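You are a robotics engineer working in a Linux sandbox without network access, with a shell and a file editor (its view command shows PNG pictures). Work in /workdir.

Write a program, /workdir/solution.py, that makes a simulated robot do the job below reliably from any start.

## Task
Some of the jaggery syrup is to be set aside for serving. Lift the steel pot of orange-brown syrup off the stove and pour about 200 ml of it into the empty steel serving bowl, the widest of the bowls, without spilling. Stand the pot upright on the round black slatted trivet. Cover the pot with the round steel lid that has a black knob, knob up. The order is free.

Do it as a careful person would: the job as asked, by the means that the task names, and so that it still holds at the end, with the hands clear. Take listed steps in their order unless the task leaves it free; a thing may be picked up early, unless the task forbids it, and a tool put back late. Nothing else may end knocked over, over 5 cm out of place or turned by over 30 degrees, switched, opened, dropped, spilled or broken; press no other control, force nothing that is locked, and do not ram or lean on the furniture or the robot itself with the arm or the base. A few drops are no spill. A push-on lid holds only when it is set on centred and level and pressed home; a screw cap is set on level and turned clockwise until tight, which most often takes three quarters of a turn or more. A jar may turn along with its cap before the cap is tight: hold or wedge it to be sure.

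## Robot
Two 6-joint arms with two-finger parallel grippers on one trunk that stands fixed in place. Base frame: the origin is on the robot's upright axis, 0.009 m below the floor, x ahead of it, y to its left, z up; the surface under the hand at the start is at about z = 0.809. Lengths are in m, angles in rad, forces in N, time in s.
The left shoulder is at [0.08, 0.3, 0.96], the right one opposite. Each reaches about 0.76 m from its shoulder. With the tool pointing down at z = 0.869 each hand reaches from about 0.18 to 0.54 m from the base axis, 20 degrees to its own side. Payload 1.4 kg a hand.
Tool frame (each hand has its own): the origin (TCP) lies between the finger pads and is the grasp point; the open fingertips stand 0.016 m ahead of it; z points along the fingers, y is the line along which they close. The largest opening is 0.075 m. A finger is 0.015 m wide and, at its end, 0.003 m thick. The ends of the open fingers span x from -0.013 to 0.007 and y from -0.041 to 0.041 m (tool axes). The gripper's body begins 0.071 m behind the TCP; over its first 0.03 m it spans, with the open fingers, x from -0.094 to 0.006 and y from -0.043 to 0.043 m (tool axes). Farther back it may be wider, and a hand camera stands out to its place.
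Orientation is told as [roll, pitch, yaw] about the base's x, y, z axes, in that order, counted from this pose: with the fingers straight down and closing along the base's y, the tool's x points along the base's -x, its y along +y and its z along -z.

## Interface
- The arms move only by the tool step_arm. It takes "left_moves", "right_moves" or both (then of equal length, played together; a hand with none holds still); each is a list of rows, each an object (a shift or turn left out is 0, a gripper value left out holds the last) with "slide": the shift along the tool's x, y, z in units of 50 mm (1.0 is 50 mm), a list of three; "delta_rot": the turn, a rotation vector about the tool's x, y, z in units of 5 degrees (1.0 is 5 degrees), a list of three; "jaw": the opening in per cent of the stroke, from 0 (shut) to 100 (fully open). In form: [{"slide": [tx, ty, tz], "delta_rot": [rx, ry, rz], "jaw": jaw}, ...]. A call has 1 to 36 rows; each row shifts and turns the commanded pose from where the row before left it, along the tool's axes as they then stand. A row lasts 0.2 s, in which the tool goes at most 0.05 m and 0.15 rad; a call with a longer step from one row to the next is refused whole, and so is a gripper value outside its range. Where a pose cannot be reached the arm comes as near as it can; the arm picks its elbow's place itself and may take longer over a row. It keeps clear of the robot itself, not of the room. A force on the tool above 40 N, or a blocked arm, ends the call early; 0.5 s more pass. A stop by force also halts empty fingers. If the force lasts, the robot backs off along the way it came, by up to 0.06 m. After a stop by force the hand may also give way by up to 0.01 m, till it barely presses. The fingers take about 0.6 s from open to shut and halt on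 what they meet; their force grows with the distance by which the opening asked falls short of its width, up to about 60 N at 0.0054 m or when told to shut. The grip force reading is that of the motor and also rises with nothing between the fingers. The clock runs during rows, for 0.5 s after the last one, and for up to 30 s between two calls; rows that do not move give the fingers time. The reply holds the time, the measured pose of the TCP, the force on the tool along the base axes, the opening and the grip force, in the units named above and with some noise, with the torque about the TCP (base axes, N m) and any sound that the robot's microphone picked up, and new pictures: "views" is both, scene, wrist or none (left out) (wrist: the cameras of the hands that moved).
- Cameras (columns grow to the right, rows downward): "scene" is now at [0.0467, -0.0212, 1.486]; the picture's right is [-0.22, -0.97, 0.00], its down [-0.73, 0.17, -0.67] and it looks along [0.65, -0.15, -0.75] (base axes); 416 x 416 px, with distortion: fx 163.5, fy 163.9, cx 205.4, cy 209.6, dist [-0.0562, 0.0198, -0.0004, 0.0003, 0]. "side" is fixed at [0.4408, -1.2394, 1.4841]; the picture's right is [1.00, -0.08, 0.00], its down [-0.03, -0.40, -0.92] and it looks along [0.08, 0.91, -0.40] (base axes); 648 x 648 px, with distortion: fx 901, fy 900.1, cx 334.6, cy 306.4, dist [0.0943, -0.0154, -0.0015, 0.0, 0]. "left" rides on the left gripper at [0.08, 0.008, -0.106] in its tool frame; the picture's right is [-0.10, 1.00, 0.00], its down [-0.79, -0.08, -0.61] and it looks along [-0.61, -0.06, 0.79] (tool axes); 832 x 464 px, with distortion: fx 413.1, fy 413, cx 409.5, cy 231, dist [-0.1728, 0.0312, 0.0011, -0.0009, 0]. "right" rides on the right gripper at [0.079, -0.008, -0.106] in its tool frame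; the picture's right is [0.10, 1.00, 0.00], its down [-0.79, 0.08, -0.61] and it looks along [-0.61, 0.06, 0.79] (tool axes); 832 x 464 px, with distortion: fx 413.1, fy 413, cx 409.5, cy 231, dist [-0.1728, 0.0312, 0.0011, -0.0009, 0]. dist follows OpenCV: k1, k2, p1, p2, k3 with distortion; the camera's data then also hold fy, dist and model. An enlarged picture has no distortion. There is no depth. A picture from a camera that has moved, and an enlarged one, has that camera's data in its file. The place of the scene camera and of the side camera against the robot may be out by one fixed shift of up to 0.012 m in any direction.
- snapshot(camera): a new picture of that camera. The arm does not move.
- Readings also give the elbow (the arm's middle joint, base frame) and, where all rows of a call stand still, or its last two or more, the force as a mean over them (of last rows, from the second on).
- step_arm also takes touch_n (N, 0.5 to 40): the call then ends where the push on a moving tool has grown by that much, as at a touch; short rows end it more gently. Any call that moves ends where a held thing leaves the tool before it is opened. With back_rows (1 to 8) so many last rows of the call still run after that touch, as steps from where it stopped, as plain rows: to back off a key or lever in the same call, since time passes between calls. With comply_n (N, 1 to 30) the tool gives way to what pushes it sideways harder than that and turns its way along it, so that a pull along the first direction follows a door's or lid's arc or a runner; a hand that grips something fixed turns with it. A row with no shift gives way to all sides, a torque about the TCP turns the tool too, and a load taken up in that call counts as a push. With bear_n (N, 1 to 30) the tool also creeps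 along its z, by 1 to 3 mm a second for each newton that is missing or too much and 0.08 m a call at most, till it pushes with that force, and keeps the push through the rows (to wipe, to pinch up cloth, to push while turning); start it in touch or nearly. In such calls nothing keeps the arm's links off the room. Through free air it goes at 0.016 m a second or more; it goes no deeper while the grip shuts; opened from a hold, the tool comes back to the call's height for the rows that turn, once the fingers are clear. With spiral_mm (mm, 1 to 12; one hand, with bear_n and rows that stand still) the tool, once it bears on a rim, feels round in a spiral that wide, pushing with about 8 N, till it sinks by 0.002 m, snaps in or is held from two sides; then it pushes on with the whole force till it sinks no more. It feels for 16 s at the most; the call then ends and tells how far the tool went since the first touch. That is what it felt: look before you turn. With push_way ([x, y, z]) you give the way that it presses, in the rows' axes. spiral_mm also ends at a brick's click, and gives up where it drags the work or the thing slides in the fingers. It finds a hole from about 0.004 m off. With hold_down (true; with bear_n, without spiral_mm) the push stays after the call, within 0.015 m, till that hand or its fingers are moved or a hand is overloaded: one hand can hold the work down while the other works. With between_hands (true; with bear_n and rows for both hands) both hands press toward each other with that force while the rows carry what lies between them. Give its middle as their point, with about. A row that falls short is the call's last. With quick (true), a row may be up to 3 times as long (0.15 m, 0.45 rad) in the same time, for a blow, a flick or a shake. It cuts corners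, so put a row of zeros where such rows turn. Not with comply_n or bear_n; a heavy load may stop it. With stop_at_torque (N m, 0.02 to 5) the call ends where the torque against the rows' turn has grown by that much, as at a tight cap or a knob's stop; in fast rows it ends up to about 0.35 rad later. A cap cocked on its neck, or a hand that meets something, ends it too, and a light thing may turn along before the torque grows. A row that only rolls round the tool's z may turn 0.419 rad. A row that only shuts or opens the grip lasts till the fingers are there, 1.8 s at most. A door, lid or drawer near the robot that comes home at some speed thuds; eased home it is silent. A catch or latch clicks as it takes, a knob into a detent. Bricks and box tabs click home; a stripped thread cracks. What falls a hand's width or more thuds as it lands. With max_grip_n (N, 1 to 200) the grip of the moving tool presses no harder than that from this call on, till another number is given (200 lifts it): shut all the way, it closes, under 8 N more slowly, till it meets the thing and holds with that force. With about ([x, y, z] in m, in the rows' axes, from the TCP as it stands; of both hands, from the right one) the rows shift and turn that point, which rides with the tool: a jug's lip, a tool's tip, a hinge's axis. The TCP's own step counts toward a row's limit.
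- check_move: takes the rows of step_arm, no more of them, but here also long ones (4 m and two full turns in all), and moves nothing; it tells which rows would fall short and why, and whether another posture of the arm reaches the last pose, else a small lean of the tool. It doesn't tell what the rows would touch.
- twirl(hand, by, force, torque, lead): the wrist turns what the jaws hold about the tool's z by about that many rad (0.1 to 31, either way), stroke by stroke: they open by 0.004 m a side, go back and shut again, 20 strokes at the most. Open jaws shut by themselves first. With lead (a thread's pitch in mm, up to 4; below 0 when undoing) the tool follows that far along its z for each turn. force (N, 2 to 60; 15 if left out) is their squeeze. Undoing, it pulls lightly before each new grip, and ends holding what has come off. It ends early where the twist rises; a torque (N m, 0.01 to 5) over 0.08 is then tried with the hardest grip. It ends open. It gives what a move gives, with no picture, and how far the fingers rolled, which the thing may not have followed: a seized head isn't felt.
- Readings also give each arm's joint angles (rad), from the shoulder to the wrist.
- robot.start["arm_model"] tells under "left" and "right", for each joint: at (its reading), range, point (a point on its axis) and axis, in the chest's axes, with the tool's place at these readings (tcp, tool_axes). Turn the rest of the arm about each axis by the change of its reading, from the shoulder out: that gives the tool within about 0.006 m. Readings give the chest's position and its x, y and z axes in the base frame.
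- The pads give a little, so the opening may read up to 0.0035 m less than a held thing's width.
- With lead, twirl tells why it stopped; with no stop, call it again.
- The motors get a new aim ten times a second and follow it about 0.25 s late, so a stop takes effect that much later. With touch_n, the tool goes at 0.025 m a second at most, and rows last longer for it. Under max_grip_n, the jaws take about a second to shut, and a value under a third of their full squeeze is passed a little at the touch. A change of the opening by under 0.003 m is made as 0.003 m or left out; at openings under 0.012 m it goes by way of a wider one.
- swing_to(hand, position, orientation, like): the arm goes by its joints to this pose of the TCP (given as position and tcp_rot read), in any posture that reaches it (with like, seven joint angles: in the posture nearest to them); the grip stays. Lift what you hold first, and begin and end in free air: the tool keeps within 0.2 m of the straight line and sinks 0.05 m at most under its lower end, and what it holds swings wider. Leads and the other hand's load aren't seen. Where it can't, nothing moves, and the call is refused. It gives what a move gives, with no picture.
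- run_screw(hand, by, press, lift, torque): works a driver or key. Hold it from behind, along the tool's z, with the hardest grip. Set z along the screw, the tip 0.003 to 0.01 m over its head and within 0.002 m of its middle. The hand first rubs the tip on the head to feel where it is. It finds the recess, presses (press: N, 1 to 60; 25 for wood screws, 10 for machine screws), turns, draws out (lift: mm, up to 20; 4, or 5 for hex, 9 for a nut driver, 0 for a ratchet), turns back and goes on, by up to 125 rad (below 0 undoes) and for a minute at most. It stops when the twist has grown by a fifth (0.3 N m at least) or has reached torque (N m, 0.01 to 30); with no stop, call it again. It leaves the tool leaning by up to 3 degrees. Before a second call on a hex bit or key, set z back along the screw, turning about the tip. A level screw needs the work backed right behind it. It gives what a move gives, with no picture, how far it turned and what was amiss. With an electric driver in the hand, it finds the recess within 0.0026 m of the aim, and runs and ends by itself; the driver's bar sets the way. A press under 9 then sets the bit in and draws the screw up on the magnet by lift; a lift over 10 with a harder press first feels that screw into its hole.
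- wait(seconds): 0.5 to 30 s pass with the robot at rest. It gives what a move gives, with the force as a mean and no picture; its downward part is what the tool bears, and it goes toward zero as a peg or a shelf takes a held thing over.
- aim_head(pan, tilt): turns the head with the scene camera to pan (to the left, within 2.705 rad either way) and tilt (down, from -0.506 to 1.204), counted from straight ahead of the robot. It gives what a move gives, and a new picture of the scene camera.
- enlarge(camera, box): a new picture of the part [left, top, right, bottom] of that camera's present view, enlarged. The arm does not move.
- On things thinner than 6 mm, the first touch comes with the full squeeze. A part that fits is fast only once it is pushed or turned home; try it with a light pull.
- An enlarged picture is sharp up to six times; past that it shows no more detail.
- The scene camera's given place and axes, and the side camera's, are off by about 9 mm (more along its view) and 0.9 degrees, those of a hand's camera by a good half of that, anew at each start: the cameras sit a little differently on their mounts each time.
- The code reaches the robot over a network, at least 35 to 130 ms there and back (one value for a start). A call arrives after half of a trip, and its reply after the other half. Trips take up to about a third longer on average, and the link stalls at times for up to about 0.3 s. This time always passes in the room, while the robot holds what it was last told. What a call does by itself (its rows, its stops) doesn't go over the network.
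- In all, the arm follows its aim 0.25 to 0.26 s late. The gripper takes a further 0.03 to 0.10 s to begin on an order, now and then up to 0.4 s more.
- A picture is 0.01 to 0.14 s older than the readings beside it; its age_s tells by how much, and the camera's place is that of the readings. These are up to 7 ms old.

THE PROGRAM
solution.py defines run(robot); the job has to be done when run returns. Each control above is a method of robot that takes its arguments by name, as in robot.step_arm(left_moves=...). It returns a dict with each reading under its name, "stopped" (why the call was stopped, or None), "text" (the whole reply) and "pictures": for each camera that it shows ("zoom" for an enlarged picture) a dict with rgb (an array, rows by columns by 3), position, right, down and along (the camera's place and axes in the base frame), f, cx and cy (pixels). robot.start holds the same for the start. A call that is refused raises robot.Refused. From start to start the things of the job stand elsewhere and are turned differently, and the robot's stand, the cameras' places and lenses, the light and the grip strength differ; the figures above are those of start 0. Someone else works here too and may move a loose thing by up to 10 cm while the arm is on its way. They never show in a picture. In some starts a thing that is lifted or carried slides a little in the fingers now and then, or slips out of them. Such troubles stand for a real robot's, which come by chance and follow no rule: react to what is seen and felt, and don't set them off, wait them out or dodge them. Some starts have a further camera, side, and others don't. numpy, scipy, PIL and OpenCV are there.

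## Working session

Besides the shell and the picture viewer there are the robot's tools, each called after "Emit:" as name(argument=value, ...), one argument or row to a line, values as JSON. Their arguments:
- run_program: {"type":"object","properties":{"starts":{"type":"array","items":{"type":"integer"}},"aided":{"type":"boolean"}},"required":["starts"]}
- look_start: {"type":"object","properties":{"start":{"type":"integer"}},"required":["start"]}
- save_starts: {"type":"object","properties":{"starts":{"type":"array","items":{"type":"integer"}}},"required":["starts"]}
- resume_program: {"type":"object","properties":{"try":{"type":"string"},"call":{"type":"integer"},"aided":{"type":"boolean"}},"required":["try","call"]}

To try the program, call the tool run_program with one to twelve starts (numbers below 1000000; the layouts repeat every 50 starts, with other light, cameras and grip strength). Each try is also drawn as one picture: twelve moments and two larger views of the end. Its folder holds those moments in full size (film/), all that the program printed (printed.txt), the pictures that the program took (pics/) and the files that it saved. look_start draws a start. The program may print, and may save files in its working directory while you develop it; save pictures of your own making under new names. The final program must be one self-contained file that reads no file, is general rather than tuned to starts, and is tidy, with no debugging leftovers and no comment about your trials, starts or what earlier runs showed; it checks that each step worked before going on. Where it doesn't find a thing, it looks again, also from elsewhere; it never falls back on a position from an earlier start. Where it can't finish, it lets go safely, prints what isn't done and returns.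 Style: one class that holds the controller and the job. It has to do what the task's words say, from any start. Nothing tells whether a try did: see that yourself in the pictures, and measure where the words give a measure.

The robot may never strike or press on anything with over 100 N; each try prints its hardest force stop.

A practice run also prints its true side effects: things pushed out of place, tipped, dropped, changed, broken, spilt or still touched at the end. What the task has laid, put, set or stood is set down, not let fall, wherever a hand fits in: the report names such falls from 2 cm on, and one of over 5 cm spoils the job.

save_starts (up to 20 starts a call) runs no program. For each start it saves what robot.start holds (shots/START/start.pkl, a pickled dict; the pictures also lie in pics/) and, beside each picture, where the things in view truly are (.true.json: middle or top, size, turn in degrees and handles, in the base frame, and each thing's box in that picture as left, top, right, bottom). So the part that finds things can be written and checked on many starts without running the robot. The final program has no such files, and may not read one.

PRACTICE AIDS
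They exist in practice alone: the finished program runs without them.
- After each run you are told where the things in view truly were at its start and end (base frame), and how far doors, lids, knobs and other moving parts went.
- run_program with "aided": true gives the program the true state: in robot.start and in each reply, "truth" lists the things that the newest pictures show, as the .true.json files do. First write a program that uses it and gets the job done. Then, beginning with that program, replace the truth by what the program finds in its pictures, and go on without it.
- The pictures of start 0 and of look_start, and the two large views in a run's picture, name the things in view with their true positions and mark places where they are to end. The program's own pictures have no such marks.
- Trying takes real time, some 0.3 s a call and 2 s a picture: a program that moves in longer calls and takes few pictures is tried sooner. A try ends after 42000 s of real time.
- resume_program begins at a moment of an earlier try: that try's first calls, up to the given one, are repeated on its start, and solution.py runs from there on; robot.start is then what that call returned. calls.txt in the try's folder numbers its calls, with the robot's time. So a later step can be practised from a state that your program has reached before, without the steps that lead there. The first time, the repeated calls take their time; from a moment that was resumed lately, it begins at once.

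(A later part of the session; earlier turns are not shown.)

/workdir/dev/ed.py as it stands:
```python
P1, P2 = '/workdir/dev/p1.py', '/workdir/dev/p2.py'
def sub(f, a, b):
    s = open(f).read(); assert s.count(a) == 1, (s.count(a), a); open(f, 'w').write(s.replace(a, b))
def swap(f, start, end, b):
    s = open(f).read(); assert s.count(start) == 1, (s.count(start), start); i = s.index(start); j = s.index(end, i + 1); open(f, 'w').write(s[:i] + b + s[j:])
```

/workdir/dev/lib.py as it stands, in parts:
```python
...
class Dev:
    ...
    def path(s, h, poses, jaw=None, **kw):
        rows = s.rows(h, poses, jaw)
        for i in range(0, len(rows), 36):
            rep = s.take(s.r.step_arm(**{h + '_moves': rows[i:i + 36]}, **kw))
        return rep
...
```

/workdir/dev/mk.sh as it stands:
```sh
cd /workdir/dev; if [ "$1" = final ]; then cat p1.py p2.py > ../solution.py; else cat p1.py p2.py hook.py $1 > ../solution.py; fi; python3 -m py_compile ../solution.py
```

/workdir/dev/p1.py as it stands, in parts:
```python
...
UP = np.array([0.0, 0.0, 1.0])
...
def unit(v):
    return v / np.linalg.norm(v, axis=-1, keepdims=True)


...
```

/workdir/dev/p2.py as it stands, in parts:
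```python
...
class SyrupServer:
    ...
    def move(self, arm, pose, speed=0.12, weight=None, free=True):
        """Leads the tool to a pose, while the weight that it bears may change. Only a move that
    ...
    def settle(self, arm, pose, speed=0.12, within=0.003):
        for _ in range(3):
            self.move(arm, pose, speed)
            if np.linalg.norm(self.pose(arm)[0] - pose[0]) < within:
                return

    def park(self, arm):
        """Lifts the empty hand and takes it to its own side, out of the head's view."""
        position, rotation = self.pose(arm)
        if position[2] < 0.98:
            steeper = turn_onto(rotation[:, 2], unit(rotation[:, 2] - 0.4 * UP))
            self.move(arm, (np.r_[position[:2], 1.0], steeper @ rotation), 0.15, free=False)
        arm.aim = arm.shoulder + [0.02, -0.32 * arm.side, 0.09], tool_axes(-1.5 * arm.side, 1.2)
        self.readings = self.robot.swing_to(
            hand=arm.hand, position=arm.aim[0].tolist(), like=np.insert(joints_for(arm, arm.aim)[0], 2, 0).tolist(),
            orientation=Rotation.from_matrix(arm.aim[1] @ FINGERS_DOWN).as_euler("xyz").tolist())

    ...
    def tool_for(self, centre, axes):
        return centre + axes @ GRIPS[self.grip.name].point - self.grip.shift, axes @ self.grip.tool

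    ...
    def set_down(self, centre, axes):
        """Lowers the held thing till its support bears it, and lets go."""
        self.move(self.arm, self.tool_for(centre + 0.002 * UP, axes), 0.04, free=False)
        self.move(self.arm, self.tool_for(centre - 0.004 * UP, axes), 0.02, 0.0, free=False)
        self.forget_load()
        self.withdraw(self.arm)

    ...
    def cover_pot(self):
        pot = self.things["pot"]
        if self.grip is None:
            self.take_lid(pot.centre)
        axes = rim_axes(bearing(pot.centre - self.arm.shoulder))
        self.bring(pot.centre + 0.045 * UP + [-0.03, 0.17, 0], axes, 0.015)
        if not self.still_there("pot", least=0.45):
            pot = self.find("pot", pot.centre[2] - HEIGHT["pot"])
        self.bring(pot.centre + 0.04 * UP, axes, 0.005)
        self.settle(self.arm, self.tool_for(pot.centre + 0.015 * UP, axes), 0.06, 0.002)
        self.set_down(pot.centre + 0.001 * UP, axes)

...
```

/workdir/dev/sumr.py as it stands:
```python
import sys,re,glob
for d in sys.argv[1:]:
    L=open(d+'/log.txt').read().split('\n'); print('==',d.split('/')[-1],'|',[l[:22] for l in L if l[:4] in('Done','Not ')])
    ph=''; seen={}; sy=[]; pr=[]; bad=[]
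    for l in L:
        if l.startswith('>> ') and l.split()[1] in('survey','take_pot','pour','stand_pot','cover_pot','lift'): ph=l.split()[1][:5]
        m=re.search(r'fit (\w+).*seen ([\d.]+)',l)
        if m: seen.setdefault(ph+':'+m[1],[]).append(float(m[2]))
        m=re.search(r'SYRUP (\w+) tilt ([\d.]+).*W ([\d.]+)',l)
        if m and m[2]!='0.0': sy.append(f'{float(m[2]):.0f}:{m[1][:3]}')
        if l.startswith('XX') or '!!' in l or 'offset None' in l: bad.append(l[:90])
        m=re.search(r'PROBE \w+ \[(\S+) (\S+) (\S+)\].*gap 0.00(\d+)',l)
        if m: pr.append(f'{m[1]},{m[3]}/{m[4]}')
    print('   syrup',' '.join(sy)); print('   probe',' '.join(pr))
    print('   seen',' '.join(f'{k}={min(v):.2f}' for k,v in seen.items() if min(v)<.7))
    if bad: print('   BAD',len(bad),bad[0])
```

Emit:
run_program(
  starts=[20,21,28,11,0,19],
  aided=true,
)

```text
start 20: the program ran to its end; ended at 178 s after 110 calls; force stops 0; side effects: none; picture: runs/025_start20/film.png
truly, at the start (base frame, m): steel pot middle [0.671, -0.012, 0.973], turned -90.0 degrees; steel serving bowl middle [0.378, -0.229, 0.818], turned 147.0 degrees; trivet middle [0.311, -0.012, 0.798], turned -19.0 degrees; steel pot lid middle [0.382, 0.208, 0.804], turned -90.0 degrees; rear burner knob middle [0.521, -0.237, 0.846], turned to 0.0 degrees (shut 0.0, open 170.0); wire strainer middle [0.515, 0.35, 0.815], turned -87.0 degrees; right burner knob middle [0.521, -0.402, 0.846], turned to 0.0 degrees (shut 0.0, open 170.0); pot tongs middle [0.616, 0.255, 0.796], turned -82.0 degrees; tongs arm middle [0.635, 0.243, 0.798], turned to 9.0 degrees (shut 0.0, open 32.0); left burner knob middle [0.522, -0.072, 0.846], turned to 0.0 degrees (shut 0.0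, open 170.0); pan support middle [0.671, -0.462, 0.915], turned -90.0 degrees; burner head middle [0.671, -0.462, 0.908], turned -90.0 degrees; small steel bowl middle [0.717, 0.373, 0.81], turned -90.0 degrees; small steel bowl middle [0.662, 0.493, 0.81], turned -90.0 degrees; pressure cooker middle [0.647, -0.521, 0.994], turned -112.0 degrees; pan support middle [0.776, -0.238, 0.915], turned -90.0 degrees
truly, at the end (base frame, m): steel pot middle [0.322, -0.015, 0.843], turned -84.0 degrees; steel serving bowl middle [0.378, -0.229, 0.818], turned 147.0 degrees; trivet middle [0.311, -0.012, 0.798], turned -19.0 degrees; steel pot lid middle [0.321, -0.016, 0.889], turned -125.0 degrees
truly, parts that move: rear burner knob turns from 0 (shut) to 170 (open) degrees: 0 at the start, 0 to 0 on the way, 0 at the end; right burner knob turns from 0 (shut) to 170 (open) degrees: 0 at the start, 0 to 0 on the way, 0 at the end; tongs arm turns from 0 (shut) to 32 (open) degrees: 9 at the start, 9 to 9 on the way, 9 at the end; left burner knob turns from 0 (shut) to 170 (open) degrees: 0 at the start, 0 to 0 on the way, 0 at the end; left vessel cupboard door turns from 0 (shut) to 108 (open) degrees: 0 at the start, 0 to 0 on the way, 0 at the end
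Done: about 200 ml are in the bowl, and the covered pot stands on the trivet.

start 21: the program ran to its end; ended at 164 s after 105 calls; force stops 0; side effects: none; picture: runs/025_start21/film.png
truly, at the start (base frame, m): steel pot middle [0.758, -0.03, 0.974], turned -84.0 degrees; steel serving bowl middle [0.518, -0.374, 0.819], turned -105.0 degrees; trivet middle [0.373, -0.08, 0.799], turned 8.0 degrees; steel pot lid middle [0.383, 0.141, 0.805], turned 133.0 degrees; wire strainer middle [0.567, 0.315, 0.816], turned -81.0 degrees; rear burner knob middle [0.631, -0.268, 0.847], turned to 0.0 degrees (shut 0.0, open 170.0); left burner knob middle [0.615, -0.104, 0.847], turned to 0.0 degrees (shut 0.0, open 170.0); pot tongs middle [0.677, 0.23, 0.797], turned -76.0 degrees; tongs arm middle [0.697, 0.22, 0.799], turned to 9.0 degrees (shut 0.0, open 32.0); small steel bowl middle [0.766, 0.358, 0.811], turned -84.0 degrees; pan support middle [0.802, -0.478, 0.916], turned -84.0 degrees; steel plate middle [0.587, 0.692, 0.802], turned -84.0 degrees
truly, at the end (base frame, m): steel pot middle [0.376, -0.084, 0.844], turned -89.0 degrees; steel serving bowl middle [0.518, -0.374, 0.819], turned -105.0 degrees; trivet middle [0.373, -0.08, 0.799], turned 8.0 degrees; steel pot lid middle [0.374, -0.083, 0.891], turned 108.0 degrees
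truly, parts that move: rear burner knob turns from 0 (shut) to 170 (open) degrees: 0 at the start, 0 to 0 on the way, 0 at the end; left burner knob turns from 0 (shut) to 170 (open) degrees: 0 at the start, 0 to 0 on the way, 0 at the end; tongs arm turns from 0 (shut) to 32 (open) degrees: 9 at the start, 9 to 9 on the way, 9 at the end; right burner knob turns from 0 (shut) to 170 (open) degrees: 0 at the start, 0 to 0 on the way, 0 at the end; left vessel cupboard door turns from 0 (shut) to 108 (open) degrees: 0 at the start, 0 to 0 on the way, 0 at the end
Done: about 200 ml are in the bowl, and the covered pot stands on the trivet.

start 28: the program ran to its end; ended at 165 s after 107 calls; force stops 0; side effects: none; picture: runs/025_start28/film.png
truly, at the start (base frame, m): steel pot middle [0.776, -0.058, 0.985], turned -87.0 degrees; steel serving bowl middle [0.489, -0.343, 0.83], turned -80.0 degrees; trivet middle [0.546, -0.086, 0.81], turned -81.0 degrees; steel pot lid middle [0.354, 0.184, 0.816], turned 19.0 degrees; wire strainer middle [0.598, 0.294, 0.827], turned -84.0 degrees; rear burner knob middle [0.641, -0.292, 0.858], turned to 0.0 degrees (shut 0.0, open 170.0); left burner knob middle [0.631, -0.127, 0.858], turned to 0.0 degrees (shut 0.0, open 170.0); right burner knob middle [0.651, -0.457, 0.858], turned to 0.0 degrees (shut 0.0, open 170.0); pot tongs middle [0.705, 0.205, 0.808], turned -79.0 degrees; tongs arm middle [0.725, 0.194, 0.81], turned to 9.0 degrees (shut 0.0, open 32.0); small steel bowl middle [0.799, 0.329, 0.822], turned -87.0 degrees; steel plate middle [0.633, 0.669, 0.813], turned -87.0 degrees; burner head middle [0.776, -0.058, 0.92], turned -87.0 degrees; pan support middle [0.778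, -0.061, 0.927], turned -87.0 degrees
truly, at the end (base frame, m): steel pot middle [0.529, -0.084, 0.855], turned -67.0 degrees; steel serving bowl middle [0.489, -0.343, 0.83], turned -80.0 degrees; trivet middle [0.546, -0.086, 0.81], turned -81.0 degrees; steel pot lid middle [0.528, -0.086, 0.901], turned 2.0 degrees
truly, parts that move: rear burner knob turns from 0 (shut) to 170 (open) degrees: 0 at the start, 0 to 0 on the way, 0 at the end; left burner knob turns from 0 (shut) to 170 (open) degrees: 0 at the start, 0 to 0 on the way, 0 at the end; right burner knob turns from 0 (shut) to 170 (open) degrees: 0 at the start, 0 to 0 on the way, 0 at the end; tongs arm turns from 0 (shut) to 32 (open) degrees: 9 at the start, 9 to 9 on the way, 9 at the end; left vessel cupboard door turns from 0 (shut) to 108 (open) degrees: 0 at the start, 0 to 0 on the way, 0 at the end
Done: about 200 ml are in the bowl, and the covered pot stands on the trivet.

start 11: the program ran to its end; ended at 160 s after 103 calls; force stops 0; side effects: none; picture: runs/025_start11/film.png
truly, at the start (base frame, m): steel pot middle [0.795, -0.116, 0.988], turned -96.0 degrees; steel serving bowl middle [0.412, -0.305, 0.833], turned 155.0 degrees; trivet middle [0.448, -0.096, 0.814], turned 180.0 degrees; steel pot lid middle [0.478, 0.149, 0.819], turned -80.0 degrees; rear burner knob middle [0.622, -0.323, 0.861], turned to 0.0 degrees (shut 0.0, open 170.0); right burner knob middle [0.604, -0.487, 0.861], turned to 0.0 degrees (shut 0.0, open 170.0); left burner knob middle [0.64, -0.159, 0.861], turned to 0.0 degrees (shut 0.0, open 170.0); wire strainer middle [0.68, 0.261, 0.83], turned -93.0 degrees; pot tongs middle [0.77, 0.155, 0.811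], turned -88.0 degrees; tongs arm middle [0.787, 0.142, 0.813], turned to 9.0 degrees (shut 0.0, open 32.0); pan support middle [0.746, -0.563, 0.93], turned -96.0 degrees; burner head middle [0.795, -0.116, 0.924], turned -96.0 degrees; pan support middle [0.796, -0.118, 0.93], turned -96.0 degrees
truly, at the end (base frame, m): steel pot middle [0.448, -0.102, 0.858], turned -74.0 degrees; steel serving bowl middle [0.412, -0.305, 0.833], turned 155.0 degrees; trivet middle [0.448, -0.096, 0.814], turned 180.0 degrees; steel pot lid middle [0.447, -0.103, 0.905], turned -106.0 degrees
truly, parts that move: rear burner knob turns from 0 (shut) to 170 (open) degrees: 0 at the start, 0 to 0 on the way, 0 at the end; right burner knob turns from 0 (shut) to 170 (open) degrees: 0 at the start, 0 to 0 on the way, 0 at the end; left burner knob turns from 0 (shut) to 170 (open) degrees: 0 at the start, 0 to 0 on the way, 0 at the end; tongs arm turns from 0 (shut) to 32 (open) degrees: 9 at the start, 9 to 9 on the way, 9 at the end; left vessel cupboard door turns from 0 (shut) to 108 (open) degrees: 0 at the start, 0 to 0 on the way, 0 at the end
Done: about 200 ml are in the bowl, and the covered pot stands on the trivet.

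start 0: the program ran to its end; ended at 161 s after 101 calls; force stops 0; side effects: none; picture: runs/025_start0/film.png
truly, at the start (base frame, m): steel pot middle [0.76, -0.116, 0.991], turned -92.0 degrees; steel serving bowl middle [0.498, -0.359, 0.836], turned -116.0 degrees; trivet middle [0.515, -0.116, 0.816], turned 2.0 degrees; steel pot lid middle [0.359, 0.172, 0.822], turned 180.0 degrees; rear burner knob middle [0.602, -0.334, 0.864], turned to 0.0 degrees (shut 0.0, open 170.0); wire strainer middle [0.619, 0.253, 0.833], turned -89.0 degrees; left burner knob middle [0.609, -0.17, 0.864], turned to 0.0 degrees (shut 0.0, open 170.0); right burner knob middle [0.595, -0.499, 0.864], turned to 0.0 degrees (shut 0.0, open 170.0); pot tongs middle [0.716, 0.153, 0.814], turned -84.0 degrees; tongs arm middle [0.735, 0.14, 0.816], turned to 9.0 degrees (shut 0.0, open 32.0); small steel bowl middle [0.772, 0.389, 0.828], turned -92.0 degrees; burner head middle [0.76, -0.116, 0.926], turned -92.0 degrees; pan support middle [0.762, -0.118, 0.933], turned -92.0 degrees; small steel bowl middle [0.822, 0.267, 0.828], turned -92.0 degrees; pan support middle [0.742, -0.565, 0.933], turned -92.0 degrees; steel plate middle [0.692, 0.623, 0.819], turned -92.0 degrees
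truly, at the end (base frame, m): steel pot middle [0.515, -0.116, 0.861], turned -69.0 degrees; steel serving bowl middle [0.498, -0.359, 0.836], turned -116.0 degrees; trivet middle [0.515, -0.116, 0.816], turned 2.0 degrees; steel pot lid middle [0.515, -0.118, 0.907], turned 161.0 degrees
truly, parts that move: rear burner knob turns from 0 (shut) to 170 (open) degrees: 0 at the start, 0 to 0 on the way, 0 at the end; left burner knob turns from 0 (shut) to 170 (open) degrees: 0 at the start, 0 to 0 on the way, 0 at the end; right burner knob turns from 0 (shut) to 170 (open) degrees: 0 at the start, 0 to 0 on the way, 0 at the end; tongs arm turns from 0 (shut) to 32 (open) degrees: 9 at the start, 9 to 9 on the way, 9 at the end; left vessel cupboard door turns from 0 (shut) to 108 (open) degrees: 0 at the start, 0 to 0 on the way, 0 at the end
Done: about 200 ml are in the bowl, and the covered pot stands on the trivet.

start 19: the program ran to its end; ended at 168 s after 113 calls; force stops 0; side effects: none; picture: runs/025_start19/film.png
truly, at the start (base frame, m): steel pot middle [0.785, 0.07, 0.984], turned -83.0 degrees; steel serving bowl middle [0.575, -0.284, 0.83], turned -57.0 degrees; trivet middle [0.556, 0.024, 0.81], turned 47.0 degrees; steel pot lid middle [0.398, 0.272, 0.816], turned -91.0 degrees; wire strainer middle [0.587, 0.411, 0.827], turned -80.0 degrees; right burner knob middle [0.683, -0.335, 0.857], turned to 0.0 degrees (shut 0.0, open 170.0); rear burner knob middle [0.663, -0.172, 0.857], turned to 0.0 degrees (shut 0.0, open 170.0); pot tongs middle [0.698, 0.328, 0.808], turned -75.0 degrees; tongs arm middle [0.719, 0.319, 0.81], turned to 9.0 degrees (shut 0.0, open 32.0); left burner knob middle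 [0.644, -0.008, 0.857], turned to 0.0 degrees (shut 0.0, open 170.0); small steel bowl middle [0.716, 0.57, 0.822], turned -83.0 degrees; small steel bowl middle [0.784, 0.457, 0.822], turned -83.0 degrees; pan support middle [0.838, -0.377, 0.927], turned -83.0 degrees
truly, at the end (base frame, m): steel pot middle [0.54, 0.021, 0.855], turned -64.0 degrees; steel serving bowl middle [0.575, -0.284, 0.83], turned -57.0 degrees; trivet middle [0.555, 0.024, 0.81], turned 47.0 degrees; steel pot lid middle [0.544, 0.018, 0.901], turned -115.0 degrees
truly, parts that move: right burner knob turns from 0 (shut) to 170 (open) degrees: 0 at the start, 0 to 0 on the way, 0 at the end; rear burner knob turns from 0 (shut) to 170 (open) degrees: 0 at the start, 0 to 0 on the way, 0 at the end; tongs arm turns from 0 (shut) to 32 (open) degrees: 9 at the start, 9 to 9 on the way, 9 at the end; left burner knob turns from 0 (shut) to 170 (open) degrees: 0 at the start, 0 to 0 on the way, 0 at the end; left vessel cupboard door turns from 0 (shut) to 108 (open) degrees: 0 at the start, 0 to 0 on the way, 0 at the end
Done: about 200 ml are in the bowl, and the covered pot stands on the trivet.
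```

```bash
cd /workdir; awk '/>> take_pot/{f=1} f' runs/025_start11/log.txt | sed -n 2,22p | cut -c1-185; echo; tail -22 runs/025_start19/log.txt | cut -c1-185
```

```text
  #16 fit pot [0.7995 -0.1185 1.0213] d [-0 -3 0] n [0.3 -0.1] lean 0.3 seen 0.88 TRUE [0.795, -0.116, 0.988] tilt 0 yaw -96.0 [0.951, 1.025]
    #18 mv l t25.5 to [0.478 0.064 1.15] room 56 err [2 -1 1] dq [-0.3 0.4 -0.4 -0.2 -0.5 0.3] s [1 1 -1 -1 -1 1] W 0.0 F [-1.2, 1.7, -1.7] gap 0.075
  cam offset [0.0059 0.0031 -0.0081]
    #20 mv l t29.9 to [0.692 0.016 1.084] room 21 err [-3 0 2] dq [0.2 -0.8 1.2 -0.5 0.5 -0.1] s [-1 1 -1 -1 -1 -1] W 0.0 F [-8.6, 3.5, -1.5] gap 0.075
  #21 fit pot [0.7993 -0.1129 1.0249] d [-0 6 4] n [1.2 0.9] lean 1.5 seen 0.73 TRUE [0.795, -0.116, 0.988] tilt 0 yaw -96.0 [0.951, 1.025]
    #23 mv l t33.7 to [0.703 -0.036 1.03] room 23 err [-1 -3 1] dq [0.2 -0.1 -0.1 0.2 -0.3 -0.4] s [1 1 -1 -1 1 1] W 0.0 F [-3.3, 3.0, -0.3] gap 0.038
    #24 mv l t34.8 to [0.703 -0.036 1.03] room 23 err [2 2 0] dq [-0.1 0.2 -0.6 0.4 0.3 0.1] s [-1 1 0 -1 1 1] W 0.0 F [-4.6, 2.0, 0.7] gap 0.038
  #25 fit pot [0.7996 -0.1186 1.0213] d [0 -0 0] n [0.3 -0.1] lean 0.3 seen 0.83 TRUE [0.795, -0.116, 0.988] tilt 0 yaw -96.0 [0.951, 1.025]
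    #26 mv l t37.5 to [0.73 -0.057 1.024] room -2 err [-1 -0 5] dq [0 -0.5 0.2 -0.1 -0.1 0.1] s [1 1 -1 1 1 1] W 0.0 F [-6.6, 4.9, -1.0] gap 0.038
    #28 mv l t40.8 to [0.736 -0.062 1.024] room -9 err [-6 3 5] dq [0.1 -8.6 16.4 -7.9 0.2 0.1] s [1 1 -1 1 1 1] W 0.0 F [-7.9, 4.7, 0.2] gap 0.012
>> grasp # 28 ['pot', np.float64(-0.6632251157578453)]
  #30 fit pot [0.8038 -0.1203 1.0213] d [4 -2 0] n [0.3 -0.1] lean 0.3 seen 0.42 TRUE [0.796, -0.117, 0.989] tilt 1 yaw -96.0 [0.95, 1.029]
>> lift # 30 []
    #31 mv l t44.2 to [0.731 -0.059 1.035] room -5 err [1 -0 1] dq [0.1 -1 4.1 -5.3 0.5 -0.2] s [1 1 -1 1 1 1] W 8.5 F [-5.6, 3.1, -9.6] gap 0.0028
    #32 mv l t47.0 to [0.717 -0.048 1.042] room 25 err [2 -1 -6] dq [-0 1.1 -0.9 0.2 0.1 -0.3] s [-1 -1 1 -1 -1 1] W 8.4 F [15.9, -11.4, -10.8] gap 0.0028
    #33 mv l t48.9 to [0.698 -0.033 1.062] room 25 err [-1 -1 -0] dq [0.2 -0.1 0.4 -0.4 0.4 -0.2] s [-1 -1 1 -1 -1 1] W 8.2 F [9.2, -6.4, -9.5] gap 0.0028
  #34 fit pot [0.7627 -0.1007 1.0657] d [-0 -9 -10] n [-8.3 6.2] lean 10.4 seen 0.88 TRUE [0.761, -0.102, 1.034] tilt 11 yaw -97.0 [0.975, 1.093]
    #35 mv l t50.8 to [0.699 -0.025 1.067] room 26 err [1 -0 -8] dq [-0.1 0.5 0.2 0.1 -0.3 0.1] s [-1 1 1 -1 -1 1] W 8.4 F [-1.9, 0.8, -5.1] gap 0.0029
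  #36 fit pot [0.7655 -0.0908 1.0687] d [0 1 2] n [-10.1 8.2] lean 13.1 seen 0.89 TRUE [0.765, -0.093, 1.038] tilt 13 yaw -98.0 [0.973, 1.102]
>> carry_over # 36 [-0.5145393451578264]
    #37 mv l t53.8 to [0.544 0.04 1.064] room 8 err [-0 0 4] dq [-0.1 -0.5 -0 0.2 -0.4 0.1] s [1 -1 1 -1 1 -1] W 8.4 F [5.4, -2.7, -10.5] gap 0.0029

    #94 mv l t135.4 to [0.397 0.273 0.843] room 31 err [3 -0 3] dq [-0.1 -0.2 0 -0.8 -0.2 -0] s [-1 -1 -1 1 -1 -1] W 0.8 F [0.8, -1.6, -3.6] gap 0.0245
    #95 mv l t138.2 to [0.377 0.275 0.96] room 46 err [-1 -1 -0] dq [0.2 0.1 -0.2 0.5 0 0.1] s [-1 -1 -1 1 -1 -1] W 0.9 F [-0.3, 0.0, -3.9] gap 0.0245
  #96 fit lid [0.3824 0.2673 0.9321] d [0 1 -2] n [0.3 0.1] lean 0.3 seen 0.72 TRUE [0.377, 0.274, 0.944] tilt 1 yaw -91.0 [0.929, 0.958]
    #97 mv l t142.0 to [0.508 0.193 0.962] room 45 err [0 2 -1] dq [-0.3 0.1 0.1 -0.1 0 0.2] s [1 1 -1 1 -1 -1] W 0.9 F [-7.7, 1.5, -4.1] gap 0.0245
  #98 fit lid [0.5163 0.1904 0.9323] d [2 4 -0] n [0.4 -0.1] lean 0.4 seen 0.79 TRUE [0.511, 0.197, 0.944] tilt 1 yaw -115.0 [0.929, 0.96]
  #99 fit pot [0.5438 0.0147 0.8888] d [0 0 -0] n [-0.1 0.1] lean 0.1 seen 0.92 TRUE [0.54, 0.021, 0.855] tilt 0 yaw -64.0 [0.818, 0.892]
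    #100 mv l t146.2 to [0.536 0.02 0.957] room 28 err [-0 -1 1] dq [0.1 0.1 -0.5 0.4 -0 -0.2] s [1 1 -1 1 1 1] W 0.9 F [-6.6, 3.1, -3.4] gap 0.0245
  #101 fit lid [0.5445 0.0157 0.929] d [1 2 -1] n [-0.1 -0.5] lean 0.5 seen 0.77 TRUE [0.54, 0.022, 0.941] tilt 1 yaw -116.0 [0.926, 0.956]
    #102 mv l t148.8 to [0.535 0.018 0.933] room 39 err [0 -0 -2] dq [0.1 0.3 -0 -0.1 0 -0.3] s [1 -1 1 -1 -1 1] W 0.9 F [11.6, -5.8, 1.2] gap 0.0245
    #103 mv l t150.2 to [0.535 0.018 0.933] room 39 err [-2 0 -5] dq [-0 0.2 0.6 -0.1 -0.3 0.1] s [0 -1 1 0 -1 1] W 1.0 F [3.8, -1.7, -2.5] gap 0.0245
    #104 mv l t152.0 to [0.535 0.018 0.933] room 39 err [1 -0 5] dq [-0.1 -0 -0.8 0.5 -0 0] s [0 -1 -1 1 1 0] W 1.0 F [9.5, -5.5, -1.1] gap 0.0245
>> set_down # 104 []
    #105 mv l t154.8 to [0.535 0.018 0.921] room 44 err [2 -2 -2] dq [0.1 0.1 0.5 -1.2 0.1 -0] s [1 1 1 -1 1 -1] W 1.0 F [-5.5, 3.8, -2.9] gap 0.0245
    #106 mv l t158.2 to [0.535 0.018 0.915] room 46 err [5 -2 3] dq [-0 -0.1 -0 -1.3 -0 0] s [0 1 1 -1 0 -1] W 0.0 F [0.6, -0.5, 1.2] gap 0.0245
>> withdraw # 106 []
    #109 mv l t162.8 to [0.519 0.03 0.952] room 45 err [2 -1 0] dq [-0 -0.2 0.7 -1.2 0.1 0.1] s [-1 -1 1 1 -1 -1] W 0.0 F [4.5, -3.5, 0.5] gap 0.0602
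>> park # 109 []
    #110 mv l t164.9 to [0.521 0.029 1] room -13 err [-9 6 2] dq [-0.1 -8.8 16.2 -7.8 -0 -0.1] s [1 -1 -1 1 1 -1] W 0.0 F [4.0, -2.1, 1.2] gap 0.0602
  #113 fit lid [0.548 0.0111 0.8897] d [0 -5 -4] n [-0.3 0.2] lean 0.3 seen 0.86 TRUE [0.544, 0.018, 0.901] tilt 0 yaw -115.0 [0.887, 0.915]
Done: about 200 ml are in the bowl, and the covered pot stands on the trivet.
model left [0 0.63 1.12 0.58 0.9 1.16 0.96 -0.11 -0.16 -0.73 0.52 0.44 0.1]
model right [0 0.85 0.85 0.85 0.85 0.85 0.85 0 0 0 0 0 0]
```

```bash
cd /workdir/dev; cat > /tmp/e.py <<'E'
import sys; sys.path.insert(0,'/workdir/dev')
from ed import *
sub(P2,'''        self.settle(self.arm, self.tool_for(pot.centre + 0.015 * UP, axes), 0.06, 0.002)
        self.set_down(pot.centre + 0.001 * UP, axes)''','''        self.move(self.arm, self.tool_for(pot.centre + 0.02 * UP, axes), 0.06)
        self.set_down(pot.centre + 0.004 * UP, axes)''')
sub(P2,'unit(rotation[:, 2] - 0.4 * UP))','unit(np.minimum(rotation[:, 2], [1, 1, -0.6])))')
H='/workdir/dev/sumr.py'
sub(H,"; print('   probe',' '.join(pr))","")
E
python3 /tmp/e.py; sh mk.sh
```

```text
(no output)
```

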